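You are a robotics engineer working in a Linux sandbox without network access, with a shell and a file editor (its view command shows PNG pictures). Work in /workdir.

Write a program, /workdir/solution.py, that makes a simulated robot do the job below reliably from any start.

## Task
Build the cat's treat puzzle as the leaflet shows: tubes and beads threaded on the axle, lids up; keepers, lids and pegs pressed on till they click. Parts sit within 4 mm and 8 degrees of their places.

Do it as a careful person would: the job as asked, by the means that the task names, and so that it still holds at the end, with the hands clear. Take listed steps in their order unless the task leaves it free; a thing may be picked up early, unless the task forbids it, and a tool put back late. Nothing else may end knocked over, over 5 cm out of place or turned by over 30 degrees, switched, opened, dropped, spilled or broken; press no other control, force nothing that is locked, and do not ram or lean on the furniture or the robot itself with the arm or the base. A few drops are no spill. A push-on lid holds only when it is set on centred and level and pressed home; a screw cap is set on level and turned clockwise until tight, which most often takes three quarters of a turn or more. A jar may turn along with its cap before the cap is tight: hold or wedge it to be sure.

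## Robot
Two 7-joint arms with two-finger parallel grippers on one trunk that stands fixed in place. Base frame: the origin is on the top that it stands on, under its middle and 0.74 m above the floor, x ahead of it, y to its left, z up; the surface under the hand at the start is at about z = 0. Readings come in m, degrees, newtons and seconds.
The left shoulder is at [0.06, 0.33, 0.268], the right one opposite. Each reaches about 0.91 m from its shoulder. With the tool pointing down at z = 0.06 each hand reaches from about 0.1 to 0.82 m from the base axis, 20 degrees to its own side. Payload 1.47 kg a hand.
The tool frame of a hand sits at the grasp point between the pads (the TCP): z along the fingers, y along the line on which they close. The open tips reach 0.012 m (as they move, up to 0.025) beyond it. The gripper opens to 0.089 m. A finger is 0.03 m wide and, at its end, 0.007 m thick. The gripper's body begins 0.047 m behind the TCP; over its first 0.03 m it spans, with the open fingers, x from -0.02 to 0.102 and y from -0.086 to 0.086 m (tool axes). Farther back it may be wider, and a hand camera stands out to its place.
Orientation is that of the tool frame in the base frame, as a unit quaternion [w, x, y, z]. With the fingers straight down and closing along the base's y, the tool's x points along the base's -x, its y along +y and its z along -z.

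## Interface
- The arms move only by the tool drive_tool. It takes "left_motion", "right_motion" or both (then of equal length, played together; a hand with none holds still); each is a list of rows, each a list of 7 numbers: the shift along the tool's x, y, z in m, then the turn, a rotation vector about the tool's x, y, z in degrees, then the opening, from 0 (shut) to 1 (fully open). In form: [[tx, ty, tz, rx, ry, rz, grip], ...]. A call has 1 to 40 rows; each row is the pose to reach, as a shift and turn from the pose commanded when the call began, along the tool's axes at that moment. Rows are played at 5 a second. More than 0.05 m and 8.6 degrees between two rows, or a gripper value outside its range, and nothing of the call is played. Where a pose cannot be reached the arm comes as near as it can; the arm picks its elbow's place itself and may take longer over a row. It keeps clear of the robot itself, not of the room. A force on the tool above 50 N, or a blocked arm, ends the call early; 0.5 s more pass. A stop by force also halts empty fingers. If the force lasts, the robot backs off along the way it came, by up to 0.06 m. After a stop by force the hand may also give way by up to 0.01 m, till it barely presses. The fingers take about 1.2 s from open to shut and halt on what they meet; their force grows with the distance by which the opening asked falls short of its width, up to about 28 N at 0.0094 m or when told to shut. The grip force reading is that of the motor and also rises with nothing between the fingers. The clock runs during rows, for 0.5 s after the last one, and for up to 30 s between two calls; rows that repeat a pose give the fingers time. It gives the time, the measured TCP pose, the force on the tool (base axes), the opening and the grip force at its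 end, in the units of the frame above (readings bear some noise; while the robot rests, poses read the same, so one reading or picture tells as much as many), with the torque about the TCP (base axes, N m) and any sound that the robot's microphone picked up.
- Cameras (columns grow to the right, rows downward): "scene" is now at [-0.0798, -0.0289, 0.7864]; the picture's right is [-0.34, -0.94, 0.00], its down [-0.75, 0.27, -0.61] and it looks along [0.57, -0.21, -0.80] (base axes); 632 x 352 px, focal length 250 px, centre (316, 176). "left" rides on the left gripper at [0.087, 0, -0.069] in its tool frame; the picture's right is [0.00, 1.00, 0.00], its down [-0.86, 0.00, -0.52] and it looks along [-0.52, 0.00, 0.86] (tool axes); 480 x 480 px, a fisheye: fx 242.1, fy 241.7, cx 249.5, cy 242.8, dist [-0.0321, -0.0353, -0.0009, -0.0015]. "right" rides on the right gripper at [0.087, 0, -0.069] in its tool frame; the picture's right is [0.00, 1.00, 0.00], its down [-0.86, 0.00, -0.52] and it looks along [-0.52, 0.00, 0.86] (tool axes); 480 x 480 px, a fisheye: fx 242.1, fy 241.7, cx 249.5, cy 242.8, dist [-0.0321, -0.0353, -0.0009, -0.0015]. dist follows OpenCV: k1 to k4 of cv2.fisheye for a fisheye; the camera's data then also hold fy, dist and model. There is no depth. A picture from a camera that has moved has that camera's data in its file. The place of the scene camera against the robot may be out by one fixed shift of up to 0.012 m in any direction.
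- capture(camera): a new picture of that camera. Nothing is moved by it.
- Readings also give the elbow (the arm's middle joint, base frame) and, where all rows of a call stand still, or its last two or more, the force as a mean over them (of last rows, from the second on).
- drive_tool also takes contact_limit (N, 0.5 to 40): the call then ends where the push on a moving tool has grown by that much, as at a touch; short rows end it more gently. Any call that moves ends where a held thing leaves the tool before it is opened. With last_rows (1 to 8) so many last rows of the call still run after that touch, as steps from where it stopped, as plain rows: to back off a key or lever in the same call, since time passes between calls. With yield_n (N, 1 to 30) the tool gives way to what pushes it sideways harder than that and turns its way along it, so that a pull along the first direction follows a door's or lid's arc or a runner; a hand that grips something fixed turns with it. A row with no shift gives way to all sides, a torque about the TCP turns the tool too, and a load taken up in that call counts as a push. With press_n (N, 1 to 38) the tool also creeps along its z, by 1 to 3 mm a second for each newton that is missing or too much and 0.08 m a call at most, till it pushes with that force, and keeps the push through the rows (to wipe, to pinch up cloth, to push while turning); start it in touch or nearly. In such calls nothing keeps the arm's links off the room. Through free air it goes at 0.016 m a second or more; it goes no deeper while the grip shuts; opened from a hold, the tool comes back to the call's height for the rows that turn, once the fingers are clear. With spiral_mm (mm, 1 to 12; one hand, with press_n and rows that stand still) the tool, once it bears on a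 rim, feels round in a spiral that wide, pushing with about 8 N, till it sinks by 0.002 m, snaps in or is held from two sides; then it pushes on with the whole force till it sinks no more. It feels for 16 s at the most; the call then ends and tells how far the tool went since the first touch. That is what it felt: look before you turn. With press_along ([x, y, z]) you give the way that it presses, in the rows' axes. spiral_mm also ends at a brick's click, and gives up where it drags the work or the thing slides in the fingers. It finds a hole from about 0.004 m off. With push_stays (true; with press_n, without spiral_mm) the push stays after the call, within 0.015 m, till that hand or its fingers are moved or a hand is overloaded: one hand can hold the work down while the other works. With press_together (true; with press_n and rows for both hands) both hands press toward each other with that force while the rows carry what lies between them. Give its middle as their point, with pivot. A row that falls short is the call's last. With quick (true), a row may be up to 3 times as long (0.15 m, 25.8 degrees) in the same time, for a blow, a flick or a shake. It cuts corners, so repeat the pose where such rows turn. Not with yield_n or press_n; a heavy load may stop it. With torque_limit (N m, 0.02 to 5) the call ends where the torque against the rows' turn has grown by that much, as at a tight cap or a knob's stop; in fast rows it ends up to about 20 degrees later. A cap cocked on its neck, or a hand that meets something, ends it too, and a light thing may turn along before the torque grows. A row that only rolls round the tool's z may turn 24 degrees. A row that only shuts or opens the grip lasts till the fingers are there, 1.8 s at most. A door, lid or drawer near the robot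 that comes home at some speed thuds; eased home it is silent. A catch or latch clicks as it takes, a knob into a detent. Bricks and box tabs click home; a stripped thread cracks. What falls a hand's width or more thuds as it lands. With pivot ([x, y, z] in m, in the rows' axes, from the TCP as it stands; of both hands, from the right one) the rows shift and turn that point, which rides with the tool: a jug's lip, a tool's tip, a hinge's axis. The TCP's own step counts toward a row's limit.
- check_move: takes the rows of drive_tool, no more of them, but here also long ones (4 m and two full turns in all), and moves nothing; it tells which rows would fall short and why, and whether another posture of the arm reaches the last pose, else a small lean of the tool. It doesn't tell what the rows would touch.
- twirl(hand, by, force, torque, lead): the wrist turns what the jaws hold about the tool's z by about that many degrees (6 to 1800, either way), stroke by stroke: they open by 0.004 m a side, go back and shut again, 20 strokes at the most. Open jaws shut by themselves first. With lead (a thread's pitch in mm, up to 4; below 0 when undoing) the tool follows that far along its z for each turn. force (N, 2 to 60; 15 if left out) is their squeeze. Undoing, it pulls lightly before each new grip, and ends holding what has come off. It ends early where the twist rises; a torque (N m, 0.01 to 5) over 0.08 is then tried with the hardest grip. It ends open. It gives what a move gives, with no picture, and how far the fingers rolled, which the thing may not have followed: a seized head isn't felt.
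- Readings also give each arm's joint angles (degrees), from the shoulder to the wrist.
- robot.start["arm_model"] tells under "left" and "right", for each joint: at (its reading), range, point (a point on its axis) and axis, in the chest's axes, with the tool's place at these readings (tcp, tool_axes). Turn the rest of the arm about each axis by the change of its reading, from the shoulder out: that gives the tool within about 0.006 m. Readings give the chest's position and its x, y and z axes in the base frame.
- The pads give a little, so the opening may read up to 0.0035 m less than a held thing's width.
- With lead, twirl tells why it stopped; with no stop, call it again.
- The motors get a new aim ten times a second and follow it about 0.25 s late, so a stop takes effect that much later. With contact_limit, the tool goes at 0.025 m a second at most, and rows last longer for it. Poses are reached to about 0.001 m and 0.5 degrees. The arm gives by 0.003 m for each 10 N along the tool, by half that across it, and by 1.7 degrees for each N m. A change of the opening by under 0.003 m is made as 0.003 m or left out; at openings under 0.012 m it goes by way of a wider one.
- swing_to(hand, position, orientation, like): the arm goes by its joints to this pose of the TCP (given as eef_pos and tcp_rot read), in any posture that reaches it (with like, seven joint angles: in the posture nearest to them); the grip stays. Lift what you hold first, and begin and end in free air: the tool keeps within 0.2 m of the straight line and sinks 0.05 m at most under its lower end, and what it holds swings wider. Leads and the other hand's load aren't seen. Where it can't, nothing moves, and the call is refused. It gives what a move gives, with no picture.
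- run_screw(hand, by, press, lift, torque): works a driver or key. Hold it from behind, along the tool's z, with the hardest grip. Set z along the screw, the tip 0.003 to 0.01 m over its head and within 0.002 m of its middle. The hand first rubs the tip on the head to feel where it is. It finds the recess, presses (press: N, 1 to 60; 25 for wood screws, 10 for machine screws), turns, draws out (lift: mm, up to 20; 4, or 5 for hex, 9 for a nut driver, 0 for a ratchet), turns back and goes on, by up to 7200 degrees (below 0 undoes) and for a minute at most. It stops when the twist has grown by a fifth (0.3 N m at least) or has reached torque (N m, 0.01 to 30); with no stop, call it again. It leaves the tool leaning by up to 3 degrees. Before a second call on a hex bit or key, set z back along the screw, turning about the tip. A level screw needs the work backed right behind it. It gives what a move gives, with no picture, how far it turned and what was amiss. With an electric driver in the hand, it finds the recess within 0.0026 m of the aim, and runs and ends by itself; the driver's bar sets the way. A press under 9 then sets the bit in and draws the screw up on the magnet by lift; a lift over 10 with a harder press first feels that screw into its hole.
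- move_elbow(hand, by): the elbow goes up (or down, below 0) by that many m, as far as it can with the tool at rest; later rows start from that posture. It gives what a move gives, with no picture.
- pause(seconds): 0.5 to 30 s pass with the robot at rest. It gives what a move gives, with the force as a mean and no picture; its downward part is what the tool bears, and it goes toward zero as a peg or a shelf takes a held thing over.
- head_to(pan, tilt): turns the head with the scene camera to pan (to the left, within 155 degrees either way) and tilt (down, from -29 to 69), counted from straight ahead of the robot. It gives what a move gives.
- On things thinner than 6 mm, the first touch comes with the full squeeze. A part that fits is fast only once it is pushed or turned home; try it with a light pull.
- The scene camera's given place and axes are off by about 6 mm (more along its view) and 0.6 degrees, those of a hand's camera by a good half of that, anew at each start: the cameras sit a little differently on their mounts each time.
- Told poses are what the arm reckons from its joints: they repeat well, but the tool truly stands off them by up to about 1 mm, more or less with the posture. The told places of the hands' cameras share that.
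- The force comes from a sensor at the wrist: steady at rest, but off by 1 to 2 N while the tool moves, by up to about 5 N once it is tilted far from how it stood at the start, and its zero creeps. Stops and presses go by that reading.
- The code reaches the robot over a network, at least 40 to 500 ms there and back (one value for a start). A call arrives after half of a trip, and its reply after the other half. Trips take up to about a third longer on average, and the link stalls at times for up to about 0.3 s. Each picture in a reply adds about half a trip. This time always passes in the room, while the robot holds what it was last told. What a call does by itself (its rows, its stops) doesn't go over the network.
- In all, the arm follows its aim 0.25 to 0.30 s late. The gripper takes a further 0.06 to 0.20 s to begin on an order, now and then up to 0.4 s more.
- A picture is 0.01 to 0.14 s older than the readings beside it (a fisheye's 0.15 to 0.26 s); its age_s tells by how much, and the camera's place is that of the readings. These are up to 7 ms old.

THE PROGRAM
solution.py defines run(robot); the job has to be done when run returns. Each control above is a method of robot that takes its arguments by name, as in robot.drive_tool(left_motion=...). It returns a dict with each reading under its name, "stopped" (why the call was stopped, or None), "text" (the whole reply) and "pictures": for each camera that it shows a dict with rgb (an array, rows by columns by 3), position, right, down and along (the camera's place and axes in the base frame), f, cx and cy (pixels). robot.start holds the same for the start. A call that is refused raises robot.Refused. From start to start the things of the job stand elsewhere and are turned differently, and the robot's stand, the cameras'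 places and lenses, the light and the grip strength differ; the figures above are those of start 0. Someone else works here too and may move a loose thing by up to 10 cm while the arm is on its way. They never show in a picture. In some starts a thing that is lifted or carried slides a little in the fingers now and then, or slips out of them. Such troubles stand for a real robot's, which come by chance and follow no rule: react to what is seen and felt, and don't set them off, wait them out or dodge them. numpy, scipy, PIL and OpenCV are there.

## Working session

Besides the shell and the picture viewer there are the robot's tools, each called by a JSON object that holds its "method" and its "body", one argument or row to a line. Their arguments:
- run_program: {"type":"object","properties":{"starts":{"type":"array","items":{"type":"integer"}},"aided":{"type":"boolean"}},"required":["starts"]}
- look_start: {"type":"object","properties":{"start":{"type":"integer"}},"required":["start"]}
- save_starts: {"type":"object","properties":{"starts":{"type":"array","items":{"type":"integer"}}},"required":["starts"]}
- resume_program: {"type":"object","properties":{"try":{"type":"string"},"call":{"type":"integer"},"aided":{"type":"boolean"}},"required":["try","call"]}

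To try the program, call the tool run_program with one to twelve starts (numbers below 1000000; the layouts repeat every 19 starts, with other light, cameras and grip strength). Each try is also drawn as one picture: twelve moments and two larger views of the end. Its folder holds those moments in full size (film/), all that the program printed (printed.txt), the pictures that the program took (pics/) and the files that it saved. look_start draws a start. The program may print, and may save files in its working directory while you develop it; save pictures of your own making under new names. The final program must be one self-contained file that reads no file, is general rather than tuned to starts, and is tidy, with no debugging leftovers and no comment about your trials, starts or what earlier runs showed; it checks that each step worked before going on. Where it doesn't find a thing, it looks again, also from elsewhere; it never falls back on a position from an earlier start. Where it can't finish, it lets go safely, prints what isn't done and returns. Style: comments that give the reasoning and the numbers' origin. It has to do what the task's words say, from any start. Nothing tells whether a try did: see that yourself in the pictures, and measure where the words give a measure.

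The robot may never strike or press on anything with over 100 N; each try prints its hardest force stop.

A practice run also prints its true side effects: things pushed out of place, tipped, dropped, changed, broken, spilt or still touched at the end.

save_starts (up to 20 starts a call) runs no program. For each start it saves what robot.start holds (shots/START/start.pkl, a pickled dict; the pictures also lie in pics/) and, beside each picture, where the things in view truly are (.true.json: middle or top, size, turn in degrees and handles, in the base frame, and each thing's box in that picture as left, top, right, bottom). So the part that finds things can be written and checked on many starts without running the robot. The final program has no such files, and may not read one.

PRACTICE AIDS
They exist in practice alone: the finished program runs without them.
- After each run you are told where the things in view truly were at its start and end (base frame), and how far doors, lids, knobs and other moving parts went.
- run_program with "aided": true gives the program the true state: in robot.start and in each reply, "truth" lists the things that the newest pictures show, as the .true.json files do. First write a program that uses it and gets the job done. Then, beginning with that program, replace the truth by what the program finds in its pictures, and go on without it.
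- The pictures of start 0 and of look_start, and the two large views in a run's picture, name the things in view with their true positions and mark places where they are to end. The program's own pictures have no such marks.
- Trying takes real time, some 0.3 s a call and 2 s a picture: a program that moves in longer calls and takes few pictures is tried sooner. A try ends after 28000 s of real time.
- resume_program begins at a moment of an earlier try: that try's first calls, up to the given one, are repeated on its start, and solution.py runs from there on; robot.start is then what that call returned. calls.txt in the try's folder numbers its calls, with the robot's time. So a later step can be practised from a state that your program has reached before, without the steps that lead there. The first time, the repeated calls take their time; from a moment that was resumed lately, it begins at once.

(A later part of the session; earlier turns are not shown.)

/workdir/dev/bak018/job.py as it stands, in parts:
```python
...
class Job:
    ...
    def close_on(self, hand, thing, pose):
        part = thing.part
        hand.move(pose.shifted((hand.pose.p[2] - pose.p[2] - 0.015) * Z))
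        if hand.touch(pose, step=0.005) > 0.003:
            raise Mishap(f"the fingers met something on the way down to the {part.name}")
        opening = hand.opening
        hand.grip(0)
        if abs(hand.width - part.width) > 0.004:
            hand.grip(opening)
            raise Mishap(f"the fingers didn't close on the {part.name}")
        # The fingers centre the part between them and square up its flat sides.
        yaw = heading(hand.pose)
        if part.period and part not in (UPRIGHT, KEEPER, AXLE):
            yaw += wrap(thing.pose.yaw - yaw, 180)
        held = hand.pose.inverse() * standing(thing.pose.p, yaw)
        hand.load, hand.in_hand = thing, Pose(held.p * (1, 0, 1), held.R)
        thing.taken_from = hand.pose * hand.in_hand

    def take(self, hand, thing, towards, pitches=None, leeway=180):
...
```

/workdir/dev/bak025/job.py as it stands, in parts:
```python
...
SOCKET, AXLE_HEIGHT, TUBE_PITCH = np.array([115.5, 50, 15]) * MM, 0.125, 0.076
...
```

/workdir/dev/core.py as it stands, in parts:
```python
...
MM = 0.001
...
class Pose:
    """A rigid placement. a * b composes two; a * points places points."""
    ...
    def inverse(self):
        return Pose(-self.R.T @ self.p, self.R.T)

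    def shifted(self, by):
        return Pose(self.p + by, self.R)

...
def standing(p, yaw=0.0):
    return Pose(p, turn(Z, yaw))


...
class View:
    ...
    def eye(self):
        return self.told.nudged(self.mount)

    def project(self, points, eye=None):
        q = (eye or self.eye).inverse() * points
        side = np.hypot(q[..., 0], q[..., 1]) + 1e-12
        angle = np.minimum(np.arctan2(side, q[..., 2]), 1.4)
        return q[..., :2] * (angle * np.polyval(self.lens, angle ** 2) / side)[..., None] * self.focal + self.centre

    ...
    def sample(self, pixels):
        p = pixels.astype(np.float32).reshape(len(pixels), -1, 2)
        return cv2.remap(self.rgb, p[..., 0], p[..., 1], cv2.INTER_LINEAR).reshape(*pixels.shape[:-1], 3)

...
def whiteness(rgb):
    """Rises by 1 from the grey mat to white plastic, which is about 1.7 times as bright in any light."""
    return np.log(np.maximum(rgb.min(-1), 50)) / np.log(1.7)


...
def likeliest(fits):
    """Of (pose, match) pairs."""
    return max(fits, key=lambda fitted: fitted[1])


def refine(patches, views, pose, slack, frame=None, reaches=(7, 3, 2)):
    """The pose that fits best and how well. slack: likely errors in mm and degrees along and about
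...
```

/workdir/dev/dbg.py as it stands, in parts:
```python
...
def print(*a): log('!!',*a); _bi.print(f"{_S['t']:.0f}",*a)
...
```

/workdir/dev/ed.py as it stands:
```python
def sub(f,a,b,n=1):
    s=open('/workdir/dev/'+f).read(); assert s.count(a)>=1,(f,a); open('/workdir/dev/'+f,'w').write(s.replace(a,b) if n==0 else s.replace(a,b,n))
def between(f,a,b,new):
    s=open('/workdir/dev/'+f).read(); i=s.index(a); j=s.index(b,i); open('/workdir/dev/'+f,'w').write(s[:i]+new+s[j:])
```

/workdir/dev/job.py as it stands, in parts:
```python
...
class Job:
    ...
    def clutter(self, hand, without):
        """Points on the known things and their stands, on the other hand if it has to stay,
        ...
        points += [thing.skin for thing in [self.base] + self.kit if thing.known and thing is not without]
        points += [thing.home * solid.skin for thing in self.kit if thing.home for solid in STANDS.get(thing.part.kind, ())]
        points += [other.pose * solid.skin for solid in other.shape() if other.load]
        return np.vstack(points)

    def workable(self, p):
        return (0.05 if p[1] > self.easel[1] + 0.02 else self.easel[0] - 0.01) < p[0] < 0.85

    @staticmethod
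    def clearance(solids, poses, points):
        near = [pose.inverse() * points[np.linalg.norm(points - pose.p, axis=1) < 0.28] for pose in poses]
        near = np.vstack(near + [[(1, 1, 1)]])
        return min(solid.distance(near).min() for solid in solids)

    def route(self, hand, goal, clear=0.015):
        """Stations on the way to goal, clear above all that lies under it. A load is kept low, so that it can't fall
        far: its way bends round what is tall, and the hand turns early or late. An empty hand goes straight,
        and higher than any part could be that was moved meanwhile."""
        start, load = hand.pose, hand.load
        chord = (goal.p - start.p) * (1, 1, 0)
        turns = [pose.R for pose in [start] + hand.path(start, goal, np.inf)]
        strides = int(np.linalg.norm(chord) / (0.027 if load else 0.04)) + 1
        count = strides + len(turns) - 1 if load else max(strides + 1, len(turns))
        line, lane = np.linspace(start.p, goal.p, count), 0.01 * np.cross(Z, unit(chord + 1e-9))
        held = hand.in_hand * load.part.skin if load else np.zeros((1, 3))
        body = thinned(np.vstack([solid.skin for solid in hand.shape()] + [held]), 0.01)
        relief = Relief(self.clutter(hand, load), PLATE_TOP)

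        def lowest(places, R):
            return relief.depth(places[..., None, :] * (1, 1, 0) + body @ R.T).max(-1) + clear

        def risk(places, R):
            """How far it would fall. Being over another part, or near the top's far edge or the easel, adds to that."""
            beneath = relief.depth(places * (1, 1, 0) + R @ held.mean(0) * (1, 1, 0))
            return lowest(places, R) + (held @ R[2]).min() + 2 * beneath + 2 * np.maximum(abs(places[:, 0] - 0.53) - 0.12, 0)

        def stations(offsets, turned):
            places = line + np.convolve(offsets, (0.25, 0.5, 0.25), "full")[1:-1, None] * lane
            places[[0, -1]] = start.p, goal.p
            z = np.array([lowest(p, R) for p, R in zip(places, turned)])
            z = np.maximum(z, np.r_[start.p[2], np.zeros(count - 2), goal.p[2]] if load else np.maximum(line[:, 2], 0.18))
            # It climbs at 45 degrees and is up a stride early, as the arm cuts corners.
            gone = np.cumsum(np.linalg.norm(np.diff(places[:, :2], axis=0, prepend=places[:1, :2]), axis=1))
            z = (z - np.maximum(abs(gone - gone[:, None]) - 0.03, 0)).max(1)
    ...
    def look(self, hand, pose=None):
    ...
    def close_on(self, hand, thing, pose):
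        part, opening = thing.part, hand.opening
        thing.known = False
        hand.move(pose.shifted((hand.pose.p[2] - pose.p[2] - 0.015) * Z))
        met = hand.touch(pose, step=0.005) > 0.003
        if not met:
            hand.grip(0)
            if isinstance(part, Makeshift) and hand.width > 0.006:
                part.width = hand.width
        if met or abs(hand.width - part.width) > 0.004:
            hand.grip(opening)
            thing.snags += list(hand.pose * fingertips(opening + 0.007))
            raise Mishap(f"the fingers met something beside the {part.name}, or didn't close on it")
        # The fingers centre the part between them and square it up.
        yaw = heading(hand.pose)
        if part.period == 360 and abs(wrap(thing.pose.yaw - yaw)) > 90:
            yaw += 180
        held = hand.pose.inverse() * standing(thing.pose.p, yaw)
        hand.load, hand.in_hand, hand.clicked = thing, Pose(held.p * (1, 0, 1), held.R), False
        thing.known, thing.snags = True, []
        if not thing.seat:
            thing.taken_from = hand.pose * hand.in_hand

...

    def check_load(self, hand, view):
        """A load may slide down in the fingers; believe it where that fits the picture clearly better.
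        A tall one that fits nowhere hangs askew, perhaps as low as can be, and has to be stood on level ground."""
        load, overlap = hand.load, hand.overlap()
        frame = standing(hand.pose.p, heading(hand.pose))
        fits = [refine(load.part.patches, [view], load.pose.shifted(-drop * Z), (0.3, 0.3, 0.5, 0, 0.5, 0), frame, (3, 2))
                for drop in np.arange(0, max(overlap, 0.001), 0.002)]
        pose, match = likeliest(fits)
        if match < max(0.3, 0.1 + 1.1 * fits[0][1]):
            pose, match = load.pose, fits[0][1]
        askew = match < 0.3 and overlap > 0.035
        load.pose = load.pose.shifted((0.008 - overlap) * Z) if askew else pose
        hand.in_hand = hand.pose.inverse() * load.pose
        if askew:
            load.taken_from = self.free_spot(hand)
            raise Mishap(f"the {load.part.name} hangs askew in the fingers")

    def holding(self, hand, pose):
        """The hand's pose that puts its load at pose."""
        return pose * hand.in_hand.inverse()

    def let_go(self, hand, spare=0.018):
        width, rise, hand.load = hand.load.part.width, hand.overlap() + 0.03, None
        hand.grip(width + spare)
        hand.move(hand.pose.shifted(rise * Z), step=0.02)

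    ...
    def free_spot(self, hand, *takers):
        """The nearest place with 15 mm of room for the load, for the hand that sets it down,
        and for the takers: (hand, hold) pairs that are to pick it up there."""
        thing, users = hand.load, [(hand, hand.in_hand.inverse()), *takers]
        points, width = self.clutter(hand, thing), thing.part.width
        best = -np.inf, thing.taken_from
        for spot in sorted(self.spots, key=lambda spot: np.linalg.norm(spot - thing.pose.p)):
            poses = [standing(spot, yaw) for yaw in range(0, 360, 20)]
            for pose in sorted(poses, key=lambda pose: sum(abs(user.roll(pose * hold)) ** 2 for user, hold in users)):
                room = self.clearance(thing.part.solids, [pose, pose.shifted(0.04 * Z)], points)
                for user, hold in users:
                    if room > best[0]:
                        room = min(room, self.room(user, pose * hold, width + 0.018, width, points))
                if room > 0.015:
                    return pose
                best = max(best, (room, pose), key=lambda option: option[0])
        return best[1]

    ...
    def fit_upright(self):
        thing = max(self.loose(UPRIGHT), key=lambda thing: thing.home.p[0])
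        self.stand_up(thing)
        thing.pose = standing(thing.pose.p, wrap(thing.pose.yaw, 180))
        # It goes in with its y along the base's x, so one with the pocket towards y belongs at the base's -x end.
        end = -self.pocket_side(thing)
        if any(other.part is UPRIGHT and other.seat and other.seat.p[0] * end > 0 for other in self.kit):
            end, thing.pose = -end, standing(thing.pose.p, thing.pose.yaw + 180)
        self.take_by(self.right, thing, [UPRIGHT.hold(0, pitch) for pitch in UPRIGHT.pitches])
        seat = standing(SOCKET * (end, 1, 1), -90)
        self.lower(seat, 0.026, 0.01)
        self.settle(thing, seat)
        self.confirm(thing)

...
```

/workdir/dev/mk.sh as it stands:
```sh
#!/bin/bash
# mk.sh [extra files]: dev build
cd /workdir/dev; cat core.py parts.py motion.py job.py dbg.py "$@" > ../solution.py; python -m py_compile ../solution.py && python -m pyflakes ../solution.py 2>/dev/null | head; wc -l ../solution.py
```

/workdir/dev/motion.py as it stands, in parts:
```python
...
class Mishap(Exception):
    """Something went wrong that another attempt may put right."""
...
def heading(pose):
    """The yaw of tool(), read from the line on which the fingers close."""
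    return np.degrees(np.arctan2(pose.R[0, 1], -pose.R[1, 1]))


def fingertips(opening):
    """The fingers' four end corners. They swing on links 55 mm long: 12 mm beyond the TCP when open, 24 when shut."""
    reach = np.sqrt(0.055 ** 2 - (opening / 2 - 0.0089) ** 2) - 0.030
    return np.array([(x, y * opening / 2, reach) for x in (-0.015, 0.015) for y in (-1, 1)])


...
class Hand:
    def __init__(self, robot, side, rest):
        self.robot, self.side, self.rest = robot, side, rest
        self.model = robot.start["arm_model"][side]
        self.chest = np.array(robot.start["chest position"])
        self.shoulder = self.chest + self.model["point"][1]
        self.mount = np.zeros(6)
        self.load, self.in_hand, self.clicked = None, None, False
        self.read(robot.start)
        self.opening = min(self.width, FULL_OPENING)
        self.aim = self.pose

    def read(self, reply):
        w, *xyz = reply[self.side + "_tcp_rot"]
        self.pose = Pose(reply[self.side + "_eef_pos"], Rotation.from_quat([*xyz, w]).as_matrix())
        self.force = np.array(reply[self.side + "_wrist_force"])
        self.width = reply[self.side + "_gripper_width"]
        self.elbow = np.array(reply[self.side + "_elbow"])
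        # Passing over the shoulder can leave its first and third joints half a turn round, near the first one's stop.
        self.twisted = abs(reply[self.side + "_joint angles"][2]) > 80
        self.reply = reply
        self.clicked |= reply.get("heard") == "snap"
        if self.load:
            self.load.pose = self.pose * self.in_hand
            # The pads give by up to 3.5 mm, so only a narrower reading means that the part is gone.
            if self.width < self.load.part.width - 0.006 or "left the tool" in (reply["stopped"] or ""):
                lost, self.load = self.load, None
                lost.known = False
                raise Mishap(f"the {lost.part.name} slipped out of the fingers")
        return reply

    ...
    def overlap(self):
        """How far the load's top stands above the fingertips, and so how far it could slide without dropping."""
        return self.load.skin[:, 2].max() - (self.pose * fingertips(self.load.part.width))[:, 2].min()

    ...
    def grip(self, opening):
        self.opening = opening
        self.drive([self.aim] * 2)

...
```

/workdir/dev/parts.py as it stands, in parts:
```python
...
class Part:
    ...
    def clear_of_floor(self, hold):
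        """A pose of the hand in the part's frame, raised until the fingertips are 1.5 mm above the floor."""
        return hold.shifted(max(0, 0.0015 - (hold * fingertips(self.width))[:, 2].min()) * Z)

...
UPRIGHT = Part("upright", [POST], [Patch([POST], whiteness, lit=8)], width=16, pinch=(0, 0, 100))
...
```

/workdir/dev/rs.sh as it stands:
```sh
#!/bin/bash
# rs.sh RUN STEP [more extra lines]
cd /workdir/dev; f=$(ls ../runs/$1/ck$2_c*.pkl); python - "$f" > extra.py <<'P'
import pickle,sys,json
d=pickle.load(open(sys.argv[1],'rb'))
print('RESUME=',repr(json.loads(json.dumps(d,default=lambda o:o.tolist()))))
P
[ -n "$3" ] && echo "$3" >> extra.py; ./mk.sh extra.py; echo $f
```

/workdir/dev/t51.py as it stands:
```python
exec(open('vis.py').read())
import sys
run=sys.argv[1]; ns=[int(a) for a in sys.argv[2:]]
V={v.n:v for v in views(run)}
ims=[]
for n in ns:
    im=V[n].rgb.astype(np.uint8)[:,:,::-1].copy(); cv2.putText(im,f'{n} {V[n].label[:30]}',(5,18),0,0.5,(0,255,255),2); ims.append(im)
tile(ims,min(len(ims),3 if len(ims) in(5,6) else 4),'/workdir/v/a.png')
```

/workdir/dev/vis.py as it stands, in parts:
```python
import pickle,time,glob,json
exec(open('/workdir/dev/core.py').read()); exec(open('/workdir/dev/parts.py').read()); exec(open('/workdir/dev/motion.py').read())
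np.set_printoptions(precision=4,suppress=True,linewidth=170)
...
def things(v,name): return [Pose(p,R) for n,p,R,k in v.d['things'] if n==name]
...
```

```bash
cd /workdir/dev; cat > e2.py <<'E'
from ed import *
between('job.py','    def check_load(self, hand, view):','    def holding(self','''    @staticmethod
    def upright_slide(view, pose):
        """An upright's outline is much the same at any height in the fingers. But along the edges of the face
        that the camera sees, the dark fingers show down to where its top is, less 2 mm for the slanting view."""
        x = 20 * np.sign((pose.inverse() * view.eye.p)[0])
        lines = np.array([[(x, y, z) for z in range(130, 70, -1)] for y in (-6.8, 6.8, 0)]) * MM
        white = whiteness(view.sample(view.project(pose * lines)))
        return max(np.flatnonzero(white[:2].min(0) < white[2, -1] - 1), default=0) * MM

    def check_load(self, hand, view):
        """A load may slide down in the fingers; believe it where that fits the picture clearly better.
        A tall one that fits nowhere or hangs by its last 12 mm has to be stood on level ground and taken afresh."""
        load, overlap = hand.load, hand.overlap()
        slide = self.upright_slide(view, load.pose) if load.part is UPRIGHT else 0
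        frame = standing(hand.pose.p, heading(hand.pose))
        fits = [refine(load.part.patches, [view], load.pose.shifted(-drop * Z), (0.3, 0.3, 0.5, 0, 0.5, 0), frame, (3, 2))
                for drop in np.arange(slide, max(overlap, slide + 0.001), 0.002)]
        pose, match = likeliest(fits)
        if match < max(0.3, 0.1 + 1.1 * fits[0][1]):
            pose, match = load.pose.shifted(-slide * Z), fits[0][1]
        askew = load.part.height > 0.04 and (match < 0.3 or overlap - slide < 0.012)
        load.pose = load.pose.shifted((0.008 - overlap) * Z) if askew else pose
        hand.in_hand = hand.pose.inverse() * load.pose
        if askew:
            load.taken_from = self.free_spot(hand)
            raise Mishap(f"the {load.part.name} hangs askew in the fingers")

''')
sub('job.py','''        seat = standing(SOCKET * (end, 1, 1), -90)
''','''        # Left with its foot in the holder, it would drag the whole mat along.
        self.check_load(self.right, self.look(self.right, self.right.pose.shifted(0.03 * Z)))
        seat = standing(SOCKET * (end, 1, 1), -90)
''')
sub('job.py','''        width, rise, hand.load = hand.load.part.width, hand.overlap() + 0.03, None
        hand.grip(width + spare)
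''','''        rise, hand.load = hand.overlap() + 0.03, None
        hand.grip(hand.width + spare)
''')
sub('job.py','points, width = self.clutter(hand, thing), thing.part.width','points, width = self.clutter(hand, thing), max(thing.part.width, hand.width)')
sub('motion.py','''        self.reply = reply
''','''        self.reply = reply
''')
sub('motion.py','''            # The pads give by up to 3.5 mm, so only a narrower reading means that the part is gone.
            if self.width < self.load.part.width - 0.006 or''','''            # The pads give by up to 3.5 mm, so only fingers that have closed further have lost the part.
            if self.width < self.held_width - 0.0055 or''')
sub('motion.py','self.load, self.in_hand, self.clicked = None, None, False','self.load, self.in_hand, self.held_width, self.clicked = None, None, 0, False')
sub('motion.py','fingertips(self.load.part.width))[:, 2].min()','fingertips(self.width))[:, 2].min()')
sub('job.py','''        hand.load, hand.in_hand, hand.clicked = thing, Pose(held.p * (1, 0, 1), held.R), False
''','''        hand.load, hand.in_hand = thing, Pose(held.p * (1, 0, 1), held.R)
        hand.held_width, hand.clicked = hand.width, False
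''')
E
python e2.py; cat > t83.py <<'E'
exec(open('vis.py').read()); exec(open('job.py').read())
rows=[r for r in pickle.load(open('loads.pkl','rb')) if r[2]=='upright']
import collections; C=collections.Counter()
for run,n,_,td,tilt,fits in rows:
    p=f'/workdir/runs/{run}/v{n:03d}.pkl'; D=pickle.load(open(p,'rb')); v=load(p,D['mount'].copy())
    P=min(things(v,'upright'),key=lambda q:np.linalg.norm(q.p-v.hand.p))
    s=Job.upright_slide(v,P); m=refine(UPRIGHT.patches,[v],P.shifted(-s*Z),(0.3,0.3,0.5,0,0.5,0),standing(v.hand.p,heading(v.hand)),(3,2))[1]
    C[(round(td),round(s*1000),round(m,1))]+=1
print(sorted((int(a),int(b),float(c),n) for (a,b,c),n in C.items()))
E
python t83.py; grep -n "overlap > 0.035\|\.height" job.py | head
```

```text
[(-1, 0, 0.8, 1), (-1, 0, 0.9, 2), (-1, 0, 1.0, 2), (0, 0, 0.7, 1), (0, 0, 0.9, 13), (0, 0, 1.0, 18), (0, 1, 0.8, 2), (0, 1, 0.9, 6), (0, 1, 1.0, 5), (1, 0, 0.9, 2), (1, 0, 1.0, 2), (1, 1, 1.0, 1), (3, 3, 0.9, 1), (4, 3, 0.7, 2), (4, 3, 0.8, 2), (4, 3, 0.9, 3), (4, 4, 1.0, 1), (27, 23, 0.7, 1), (27, 24, 0.5, 1), (27, 24, 0.6, 1), (27, 24, 0.8, 2), (27, 25, 0.8, 1), (28, 23, 0.7, 2), (28, 24, 0.7, 2), (38, 32, 0.3, 1), (38, 34, 0.1, 1), (39, 43, 0.2, 1)]
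502:        askew = load.part.height > 0.04 and (match < 0.3 or overlap - slide < 0.012)
603:            top = tool(thing.pose.p + (thing.part.height + fingertips(0)[0, 2]) * Z, heading(hand.pose))
630:        pose = self.right.nearest(looking(thing.pose.p + UPRIGHT.height * Z, 0.16, wrap(thing.pose.yaw, 180)))
```

```bash
cd /workdir/dev; python - <<'E'
from ed import *
sub('job.py','askew = load.part.height > 0.04 and (match','askew = load.part.height > 0.04 and overlap > 0.01 and (match')
E
./rs.sh 036_start38 07 "STOP_AT=8"
```

```text
1997 ../solution.py
../runs/036_start38/ck07_c108.pkl
```

{"method": "resume_program", "body": {
  "try": "036_start38",
  "call": 108,
  "aided": true
}}

```text
start 38: the program ran to its end; ended at 255 s after 25 calls; force stops 0; side effects: none; picture: runs/037_start38/film.png
truly, at the start (base frame, m): cat puzzle base middle [0.542, -0.225, 0.021], turned 108.0 degrees; upright middle [0.454, -0.643, 0.072], turned 94.0 degrees; upright middle [0.534, -0.638, 0.072], turned -86.0 degrees; axle middle [0.548, 0.026, 0.023], turned 5.0 degrees; orange treat tube middle [0.541, 0.106, 0.052], turned 95.0 degrees; green treat tube middle [0.442, 0.097, 0.052], turned 95.0 degrees; purple treat tube middle [0.641, 0.115, 0.052], turned 95.0 degrees; spacer bead middle [0.644, -0.64, 0.018], turned 94.0 degrees; spacer bead middle [0.64, -0.581, 0.018], turned 94.0 degrees; paw cup middle [0.635, -0.491, 0.025], turned 94.0 degrees; axle keeper middle [0.45, -0.573, 0.016], turned 94.0 degrees; axle keeper middle [0.529, -0.568, 0.016], turned 94.0 degrees; tube lid middle [0.633, 0.204, 0.015], turned 95.0 degrees; tube lid middle [0.534, 0.196, 0.015], turned 95.0 degrees; tube lid middle [0.434, 0.187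, 0.015], turned 95.0 degrees; maze peg middle [0.436, -0.519, 0.03], turned 94.0 degrees
truly, at the end (base frame, m): cat puzzle base middle [0.542, -0.225, 0.021], turned 108.0 degrees; upright middle [0.531, -0.35, 0.079], turned 108.0 degrees; upright middle [0.459, -0.131, 0.079], turned -72.0 degrees; axle middle [0.548, 0.026, 0.023], turned 5.0 degrees; orange treat tube middle [0.541, 0.106, 0.052], turned 95.0 degrees; green treat tube middle [0.442, 0.097, 0.052], turned 95.0 degrees; purple treat tube middle [0.641, 0.115, 0.052], turned 95.0 degrees; spacer bead middle [0.644, -0.64, 0.018], turned 94.0 degrees; spacer bead middle [0.64, -0.58, 0.018], turned 94.0 degrees; paw cup middle [0.634, -0.491, 0.025], turned 94.0 degrees; axle keeper middle [0.449, -0.573, 0.016], turned 94.0 degrees; axle keeper middle [0.529, -0.568, 0.016], turned 94.0 degrees; tube lid middle [0.633, 0.204, 0.015], turned 95.0 degrees; tube lid middle [0.534, 0.196, 0.015], turned 95.0 degrees; tube lid middle [0.434, 0.187, 0.015], turned 95.0 degrees; maze peg middle [0.436, -0.518, 0.03], turned 94.0 degrees
255 Not done: purple tube, first bead, green tube, second bead, pushing the axle on, orange tube, centring the axle, letting go of the axle, hanging the axle, spacing the tubes, first keeper, second keeper, lid on the orange tube, lid on the green tube, lid on the purple tube, peg 1, peg 2, peg 3, peg 4, cup
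255 end 25 calls 305 pics
```

```bash
cd /workdir/dev; ./lg 037_start38 0 40 'pic|load|STOP|!!|grip|touch|truth up' 30 170
```

```text
c5 pic 301 r pocket_side<fit_upright
c5 truth upright [0.454, -0.643, 0.072] yaw 94.0 tilt 0
c5 truth upright [0.459, -0.131, 0.079] yaw -72.0 tilt 0
c5 pick right upright w 16 room 59.6 heading 4 lean 0 tips z 83.0 snags 0 [0. 0. 100.]
c8 pic 302 r pick<take_by<fit_upright
c10 touch close_on<pick<take_by< short -0.5 [455.2 -642.1 107.5] F [0.1 -0.1 0.2]
c11 grip 0.000 w 0.0159 F [0.3 -0.9 0.2] J [6 22 -47 118 22 49 -58]
c14 pic 303 r fit_upright
c14 load upright slid [0. 0. -25.] refit [1.5 -0.3 -4. ] m 0.80 vs truth [0.4 0.7 4.1 -0.1]
c17 pic 304 r carry_over<lower<fit_upright
c17 truth upright [0.532, -0.35, 0.13] yaw 109.0 tilt 1
c17 load upright slid [0. 0. 0.] refit [3.5 0.9 -6.2] m 0.81 vs truth [-0.5 0.3 4.3 -0.5]
c19 STOP row 20 (right hand): touch mu None drive<touch<lower<fit_upright
c19 touch lower<fit_upright short 10.2 [531. -349.7 143.6] F [0.6 0.2 0.4]
c20 grip 0.030 w 0.0304 F [0.2 -0.1 0.2] J [35 8 -38 124 7 49 -26]
c23 pic 305 r confirm<fit_upright
c23 truth upright [0.531, -0.35, 0.079] yaw 108.0 tilt 0
c25 !! Not done: purple tube, first bead, green tube, second bead, pushing the axle on, orange tube, centring the axle, letting go of the axle, hanging the axle, spacing 
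c25 !! end 25 calls 305 pics
```

```bash
cd /workdir/dev; mkdir -p bak037; cp core.py parts.py motion.py job.py bak037/; ./mk.sh
```

```text
1995 ../solution.py
```

{"method": "run_program", "body": {
  "starts": [37,39,40,41,42,43],
  "aided": true
}}

```text
start 37: the program ran to its end; ended at 2599 s after 1119 calls; force stops 0; side effects: none; picture: runs/038_start37/film.png
truly, at the start (base frame, m): cat puzzle base middle [0.527, -0.243, 0.021], turned 85.0 degrees; upright middle [0.445, -0.635, 0.072], turned 90.0 degrees; upright middle [0.525, -0.635, 0.072], turned -90.0 degrees; axle middle [0.521, 0.046, 0.023], turned -6.0 degrees; orange treat tube middle [0.53, 0.125, 0.052], turned 84.0 degrees; green treat tube middle [0.431, 0.136, 0.052], turned 84.0 degrees; purple treat tube middle [0.63, 0.114, 0.052], turned 84.0 degrees; spacer bead middle [0.635, -0.645, 0.018], turned 90.0 degrees; spacer bead middle [0.635, -0.585, 0.018], turned 90.0 degrees; paw cup middle [0.635, -0.495, 0.025], turned 90.0 degrees; axle keeper middle [0.445, -0.565, 0.016], turned 90.0 degrees; axle keeper middle [0.525, -0.565, 0.016], turned 90.0 degrees; tube lid middle [0.64, 0.204, 0.015], turned 84.0 degrees; tube lid middle [0.54, 0.215, 0.015], turned 84.0 degrees; tube lid middle [0.441, 0.226, 0.015], turned 84.0 degrees; maze peg middle [0.435, -0.51, 0.03], turned 90.0 degrees
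truly, at the end (base frame, m): cat puzzle base middle [0.52, -0.245, 0.021], turned 83.0 degrees; upright middle [0.423, -0.409, 0.01], turned -19.0 degrees; upright middle [0.485, -0.125, 0.079], turned -98.0 degrees; axle middle [0.363, -0.196, 0.032], turned -94.0 degrees; orange treat tube middle [0.376, -0.277, 0.035], turned 87.0 degrees; green treat tube middle [0.382, -0.202, 0.028], turned 85.0 degrees; purple treat tube middle [0.388, -0.126, 0.022], turned 86.0 degrees; spacer bead middle [0.361, -0.237, 0.037], turned 149.0 degrees; spacer bead middle [0.366, -0.162, 0.026], turned 139.0 degrees; paw cup middle [0.584, -0.152, 0.032], turned 82.0 degrees; axle keeper middle [0.359, -0.406, 0.012], turned -3.0 degrees; axle keeper middle [0.485, -0.125, 0.144], turned 82.0 degrees; tube lid middle [0.344, -0.123, 0.023], turned 86.0 degrees; tube lid middle [0.34, -0.197, 0.036], turned 85.0 degrees; tube lid middle [0.337, -0.272, 0.054], turned 86.0 degrees; maze peg middle [0.547, -0.322, 0.037], turned -135.0 degrees
470 thread_bead: the bead slipped out of the fingers
964 hang_axle: the threaded axle hangs askew in the fingers
1210 hang_axle: not found: threaded axle
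1443 fit_keeper: the keeper doesn't go in
1565 fit_keeper: the keeper is not where it seemed to be, or out of reach
1632 fit_keeper: the keeper slipped out of the fingers
1736 fit_keeper: the keeper slipped out of the fingers
2166 fit_peg: the peg slipped out of the fingers
2272 fit_peg: the peg had to be moved first
2408 fit_peg: the fingers met something beside the peg, or didn't close on it
2599 The puzzle is built.
2599 end 1119 calls 178 pics

start 39: the program ran to its end; ended at 1112 s after 774 calls; force stops 0; side effects: none; picture: runs/038_start39/film.png
truly, at the start (base frame, m): cat puzzle base middle [0.516, -0.246, 0.021], turned 105.0 degrees; upright middle [0.445, -0.635, 0.072], turned 90.0 degrees; upright middle [0.525, -0.635, 0.072], turned -90.0 degrees; axle middle [0.575, 0.022, 0.023], turned -3.0 degrees; orange treat tube middle [0.579, 0.102, 0.052], turned 87.0 degrees; green treat tube middle [0.479, 0.107, 0.052], turned 87.0 degrees; purple treat tube middle [0.679, 0.098, 0.052], turned 87.0 degrees; spacer bead middle [0.635, -0.645, 0.018], turned 90.0 degrees; spacer bead middle [0.635, -0.585, 0.018], turned 90.0 degrees; paw cup middle [0.635, -0.495, 0.025], turned 90.0 degrees; axle keeper middle [0.445, -0.565, 0.016], turned 90.0 degrees; axle keeper middle [0.525, -0.565, 0.016], turned 90.0 degrees; tube lid middle [0.683, 0.187, 0.015], turned 87.0 degrees; tube lid middle [0.583, 0.192, 0.015], turned 87.0 degrees; tube lid middle [0.483, 0.197, 0.015], turned 87.0 degrees; maze peg middle [0.435, -0.51, 0.03], turned 90.0 degrees
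truly, at the end (base frame, m): cat puzzle base middle [0.516, -0.246, 0.021], turned 105.0 degrees; upright middle [0.445, -0.635, 0.072], turned 90.0 degrees; upright middle [0.525, -0.635, 0.072], turned -90.0 degrees; axle middle [0.575, 0.022, 0.023], turned -3.0 degrees; orange treat tube middle [0.579, 0.102, 0.052], turned 87.0 degrees; green treat tube middle [0.479, 0.107, 0.052], turned 87.0 degrees; purple treat tube middle [0.679, 0.098, 0.052], turned 87.0 degrees; spacer bead middle [0.635, -0.645, 0.018], turned 90.0 degrees; spacer bead middle [0.635, -0.585, 0.018], turned 90.0 degrees; paw cup middle [0.635, -0.495, 0.025], turned 90.0 degrees; axle keeper middle [0.445, -0.565, 0.016], turned 90.0 degrees; axle keeper middle [0.525, -0.565, 0.016], turned 90.0 degrees; tube lid middle [0.683, 0.187, 0.015], turned 87.0 degrees; tube lid middle [0.583, 0.192, 0.015], turned 87.0 degrees; tube lid middle [0.483, 0.197, 0.015], turned 87.0 degrees; maze peg middle [0.435, -0.51, 0.03], turned 90.0 degrees
155 set_out: not found: peg, peg, peg, peg
262 set_out: not found: peg, peg, peg, peg
367 set_out: not found: peg, peg, peg, peg
469 set_out: not found: peg, peg, peg, peg
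581 set_out: not found: peg, peg, peg, peg
685 set_out: not found: peg, peg, peg, peg
790 set_out: not found: peg, peg, peg, peg
895 set_out: not found: peg, peg, peg, peg
1000 set_out: not found: peg, peg, peg, peg
1108 set_out: not found: peg, peg, peg, peg
1112 Not done: finding the parts on the right, finding the parts on the left, finding room to thread, first upright, second upright, purple tube, first bead, green tube, second bead, pushing the axle on, orange tube, centring the axle, letting go of the axle, hanging the axle, spacing the tubes, first keeper, second keeper, lid on the orange tube, lid on the green tube, lid on the purple tube, peg 1, peg 2, peg 3, peg 4, cup
1112 end 774 calls 246 pics

start 40: the program ran to its end; ended at 1450 s after 714 calls; force stops 0; side effects: none; picture: runs/038_start40/film.png
truly, at the start (base frame, m): cat puzzle base middle [0.5, -0.199, 0.021], turned 105.0 degrees; upright middle [0.45, -0.628, 0.072], turned 96.0 degrees; upright middle [0.529, -0.62, 0.072], turned -84.0 degrees; axle middle [0.564, 0.044, 0.023], turned 9.0 degrees; orange treat tube middle [0.552, 0.124, 0.052], turned 99.0 degrees; green treat tube middle [0.453, 0.109, 0.052], turned 99.0 degrees; purple treat tube middle [0.651, 0.139, 0.052], turned 99.0 degrees; spacer bead middle [0.64, -0.619, 0.018], turned 96.0 degrees; spacer bead middle [0.634, -0.559, 0.018], turned 96.0 degrees; paw cup middle [0.624, -0.47, 0.025], turned 96.0 degrees; axle keeper middle [0.442, -0.559, 0.016], turned 96.0 degrees; axle keeper middle [0.522, -0.551, 0.016], turned 96.0 degrees; tube lid middle [0.637, 0.228, 0.015], turned 99.0 degrees; tube lid middle [0.538, 0.213, 0.015], turned 99.0 degrees; tube lid middle [0.44, 0.198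, 0.015], turned 99.0 degrees; maze peg middle [0.427, -0.505, 0.03], turned 96.0 degrees
truly, at the end (base frame, m): cat puzzle base middle [0.56, -0.195, 0.021], turned 103.0 degrees; upright middle [0.537, -0.319, 0.079], turned 103.0 degrees; upright middle [0.485, -0.094, 0.079], turned -77.0 degrees; orange treat tube middle [0.528, -0.28, 0.104], turned 103.0 degrees; green treat tube middle [0.511, -0.207, 0.104], turned 103.0 degrees; purple treat tube middle [0.494, -0.133, 0.104], turned 103.0 degrees; paw cup middle [0.588, -0.086, 0.032], turned 109.0 degrees; axle keeper middle [0.485, -0.094, 0.144], turned 103.0 degrees; axle keeper middle [0.537, -0.319, 0.144], turned 103.0 degrees; tube lid middle [0.494, -0.133, 0.148], turned -76.0 degrees; tube lid middle [0.511, -0.207, 0.148], turned -77.0 degrees; tube lid middle [0.528, -0.28, 0.148], turned 105.0 degrees; maze peg middle [0.611, -0.257, 0.037], turned 109.0 degrees; maze peg middle [0.631, -0.203, 0.037], turned 109.0 degrees; maze peg middle [0.653, -0.297, 0.037], turned 109.0 degrees; maze peg middle [0.589, -0.164, 0.037], turned 109.0 degrees
42 set_out: the views of the base don't agree
1450 The puzzle is built.
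1450 end 714 calls 92 pics

start 41: the program ran to its end; ended at 1453 s after 693 calls; force stops 0; side effects: none; picture: runs/038_start41/film.png
truly, at the start (base frame, m): cat puzzle base middle [0.53, -0.244, 0.021], turned 92.0 degrees; upright middle [0.445, -0.635, 0.072], turned 90.0 degrees; upright middle [0.525, -0.635, 0.072], turned -90.0 degrees; axle middle [0.567, 0.022, 0.023], turned -3.0 degrees; orange treat tube middle [0.57, 0.102, 0.052], turned 87.0 degrees; green treat tube middle [0.471, 0.106, 0.052], turned 87.0 degrees; purple treat tube middle [0.67, 0.097, 0.052], turned 87.0 degrees; spacer bead middle [0.635, -0.645, 0.018], turned 90.0 degrees; spacer bead middle [0.635, -0.585, 0.018], turned 90.0 degrees; paw cup middle [0.635, -0.495, 0.025], turned 90.0 degrees; axle keeper middle [0.445, -0.565, 0.016], turned 90.0 degrees; axle keeper middle [0.525, -0.565, 0.016], turned 90.0 degrees; tube lid middle [0.674, 0.187, 0.015], turned 87.0 degrees; tube lid middle [0.574, 0.192, 0.015], turned 87.0 degrees; tube lid middle [0.474, 0.196, 0.015], turned 87.0 degrees; maze peg middle [0.435, -0.51, 0.03], turned 90.0 degrees
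truly, at the end (base frame, m): cat puzzle base middle [0.53, -0.243, 0.021], turned 92.0 degrees; upright middle [0.484, -0.36, 0.079], turned 92.0 degrees; upright middle [0.477, -0.13, 0.079], turned -88.0 degrees; orange treat tube middle [0.483, -0.32, 0.104], turned 92.0 degrees; green treat tube middle [0.481, -0.245, 0.104], turned 92.0 degrees; purple treat tube middle [0.478, -0.169, 0.104], turned 92.0 degrees; spacer bead middle [0.48, -0.206, 0.124], turned 2.0 degrees; spacer bead middle [0.482, -0.282, 0.124], turned -178.0 degrees; paw cup middle [0.579, -0.142, 0.032], turned 91.0 degrees; axle keeper middle [0.477, -0.13, 0.144], turned 92.0 degrees; axle keeper middle [0.484, -0.36, 0.144], turned 92.0 degrees; tube lid middle [0.478, -0.169, 0.148], turned 92.0 degrees; tube lid middle [0.48, -0.245, 0.148], turned 92.0 degrees; tube lid middle [0.483, -0.32, 0.148], turned 93.0 degrees; maze peg middle [0.568, -0.315, 0.038], turned 92.0 degrees; maze peg middle [0.598, -0.266, 0.037], turned 91.0 degrees
1453 The puzzle is built.
1453 end 693 calls 84 pics

start 42: the program ran to its end; ended at 490 s after 260 calls; force stops 0; side effects: none; picture: runs/038_start42/film.png
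truly, at the start (base frame, m): cat puzzle base middle [0.554, -0.227, 0.021], turned 76.0 degrees; upright middle [0.445, -0.634, 0.072], turned 89.0 degrees; upright middle [0.525, -0.636, 0.072], turned -91.0 degrees; axle middle [0.568, 0.029, 0.023], turned 3.0 degrees; orange treat tube middle [0.564, 0.109, 0.052], turned 93.0 degrees; green treat tube middle [0.464, 0.103, 0.052], turned 93.0 degrees; purple treat tube middle [0.664, 0.114, 0.052], turned 93.0 degrees; spacer bead middle [0.634, -0.649, 0.018], turned 89.0 degrees; spacer bead middle [0.636, -0.589, 0.018], turned 89.0 degrees; paw cup middle [0.638, -0.499, 0.025], turned 89.0 degrees; axle keeper middle [0.447, -0.564, 0.016], turned 89.0 degrees; axle keeper middle [0.527, -0.566, 0.016], turned 89.0 degrees; tube lid middle [0.659, 0.204, 0.015], turned 93.0 degrees; tube lid middle [0.559, 0.199, 0.015], turned 93.0 degrees; tube lid middle [0.459, 0.193, 0.015], turned 93.0 degrees; maze peg middle [0.438, -0.509, 0.03], turned 89.0 degrees
truly, at the end (base frame, m): cat puzzle base middle [0.554, -0.227, 0.021], turned 76.0 degrees; upright middle [0.572, -0.407, 0.015], turned 76.0 degrees; upright middle [0.533, -0.103, 0.079], turned -103.0 degrees; axle middle [0.568, 0.029, 0.023], turned 3.0 degrees; orange treat tube middle [0.564, 0.109, 0.052], turned 93.0 degrees; green treat tube middle [0.464, 0.103, 0.052], turned 93.0 degrees; purple treat tube middle [0.664, 0.114, 0.052], turned 93.0 degrees; spacer bead middle [0.634, -0.649, 0.018], turned 88.0 degrees; spacer bead middle [0.636, -0.589, 0.018], turned 88.0 degrees; paw cup middle [0.638, -0.499, 0.025], turned 88.0 degrees; axle keeper middle [0.446, -0.564, 0.016], turned 88.0 degrees; axle keeper middle [0.526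, -0.566, 0.016], turned 88.0 degrees; tube lid middle [0.659, 0.204, 0.015], turned 93.0 degrees; tube lid middle [0.559, 0.199, 0.015], turned 93.0 degrees; tube lid middle [0.459, 0.193, 0.015], turned 93.0 degrees; maze peg middle [0.438, -0.508, 0.03], turned 88.0 degrees
226 fit_upright: the upright slipped out of the fingers
252 fit_upright: the fingers don't get at the upright
281 fit_upright: the fingers don't get at the upright
309 fit_upright: the fingers don't get at the upright
337 fit_upright: the fingers don't get at the upright
364 fit_upright: the fingers don't get at the upright
391 fit_upright: the fingers don't get at the upright
419 fit_upright: the fingers don't get at the upright
448 fit_upright: the fingers don't get at the upright
482 fit_upright: the fingers don't get at the upright
490 Not done: second upright, purple tube, first bead, green tube, second bead, pushing the axle on, orange tube, centring the axle, letting go of the axle, hanging the axle, spacing the tubes, first keeper, second keeper, lid on the orange tube, lid on the green tube, lid on the purple tube, peg 1, peg 2, peg 3, peg 4, cup
490 end 260 calls 65 pics

start 43: the program ran to its end; ended at 2137 s after 1141 calls; force stops 0; side effects: none; picture: runs/038_start43/film.png
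truly, at the start (base frame, m): cat puzzle base middle [0.565, -0.232, 0.021], turned 107.0 degrees; upright middle [0.452, -0.643, 0.072], turned 92.0 degrees; upright middle [0.532, -0.64, 0.072], turned -88.0 degrees; axle middle [0.557, 0.047, 0.023], turned -2.0 degrees; orange treat tube middle [0.559, 0.127, 0.052], turned 88.0 degrees; green treat tube middle [0.459, 0.13, 0.052], turned 88.0 degrees; purple treat tube middle [0.659, 0.124, 0.052], turned 88.0 degrees; spacer bead middle [0.642, -0.647, 0.018], turned 92.0 degrees; spacer bead middle [0.64, -0.587, 0.018], turned 92.0 degrees; paw cup middle [0.638, -0.497, 0.025], turned 92.0 degrees; axle keeper middle [0.45, -0.573, 0.016], turned 92.0 degrees; axle keeper middle [0.53, -0.571, 0.016], turned 92.0 degrees; tube lid middle [0.662, 0.214, 0.015], turned 88.0 degrees; tube lid middle [0.562, 0.217, 0.015], turned 88.0 degrees; tube lid middle [0.462, 0.22, 0.015], turned 88.0 degrees; maze peg middle [0.438, -0.518, 0.03], turned 92.0 degrees
truly, at the end (base frame, m): cat puzzle base middle [0.565, -0.232, 0.021], turned 107.0 degrees; upright middle [0.55, -0.356, 0.079], turned 107.0 degrees; upright middle [0.484, -0.137, 0.079], turned -73.0 degrees; axle middle [0.517, -0.246, 0.135], turned -73.0 degrees; orange treat tube middle [0.539, -0.314, 0.108], turned 107.0 degrees; green treat tube middle [0.516, -0.243, 0.115], turned 106.0 degrees; purple treat tube middle [0.493, -0.168, 0.123], turned 107.0 degrees; spacer bead middle [0.527, -0.281, 0.131], turned -9.0 degrees; spacer bead middle [0.506, -0.208, 0.138], turned 5.0 degrees; paw cup middle [0.637, -0.497, 0.025], turned 92.0 degrees; axle keeper middle [0.45, -0.573, 0.016], turned 92.0 degrees; axle keeper middle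 [0.53, -0.57, 0.016], turned 92.0 degrees; tube lid middle [0.662, 0.214, 0.015], turned 88.0 degrees; tube lid middle [0.562, 0.217, 0.015], turned 88.0 degrees; tube lid middle [0.496, 0.213, 0.015], turned 98.0 degrees; maze peg middle [0.438, -0.518, 0.03], turned 92.0 degrees
834 hang_axle: the threaded axle doesn't sit in its place
968 hang_axle: not found: threaded axle
1128 hang_axle: not found: threaded axle
1272 hang_axle: not found: threaded axle
1423 hang_axle: not found: threaded axle
1557 hang_axle: not found: threaded axle
1707 hang_axle: not found: threaded axle
1843 hang_axle: not found: threaded axle
1988 hang_axle: not found: threaded axle
2131 hang_axle: not found: threaded axle
2138 Not done: hanging the axle, spacing the tubes, first keeper, second keeper, lid on the orange tube, lid on the green tube, lid on the purple tube, peg 1, peg 2, peg 3, peg 4, cup
2138 end 1141 calls 290 pics
```

```bash
cd /workdir/dev; ./lg 038_start39 0 60 'pic|find|CAL' 24 200; python t51.py 038_start39 7 8 9
```

```text
c5 pic 1 r overlook<seek_base<calibrate<set_out
c9 pic 2 r calibrate<set_out
c14 pic 3 r calibrate<set_out
c18 pic 4 r calibrate<set_out
c23 pic 5 r calibrate<set_out
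c28 pic 6 r calibrate<set_out
c28 CAL right [2. 0.4 -3. -1.2 2.3 -1. ] vs truth [-0.1 0.3 -0.5 0.1]
c31 pic 7 r overlook<sweep<survey<set_out
c34 pic 8 r overlook<sweep<survey<set_out
c34 find peg
c34 find peg
c34 find peg
c34 find peg
c34 find cup 0.70 t0 z8 [0.4 -0.7 0.3 0. ]
c37 pic 9 r overlook<sweep<survey<set_out
c40 pic 10 r overlook<sweep<survey<set_out
c40 find peg
c40 find peg
c40 find peg
c40 find peg
c40 find cup 0.79 t0 z8 [0.1 -0.1 0.3 0. ]
c43 pic 11 r overlook<sweep<survey<set_out
c46 pic 12 r overlook<sweep<survey<set_out
c46 find peg
... 15 more
```

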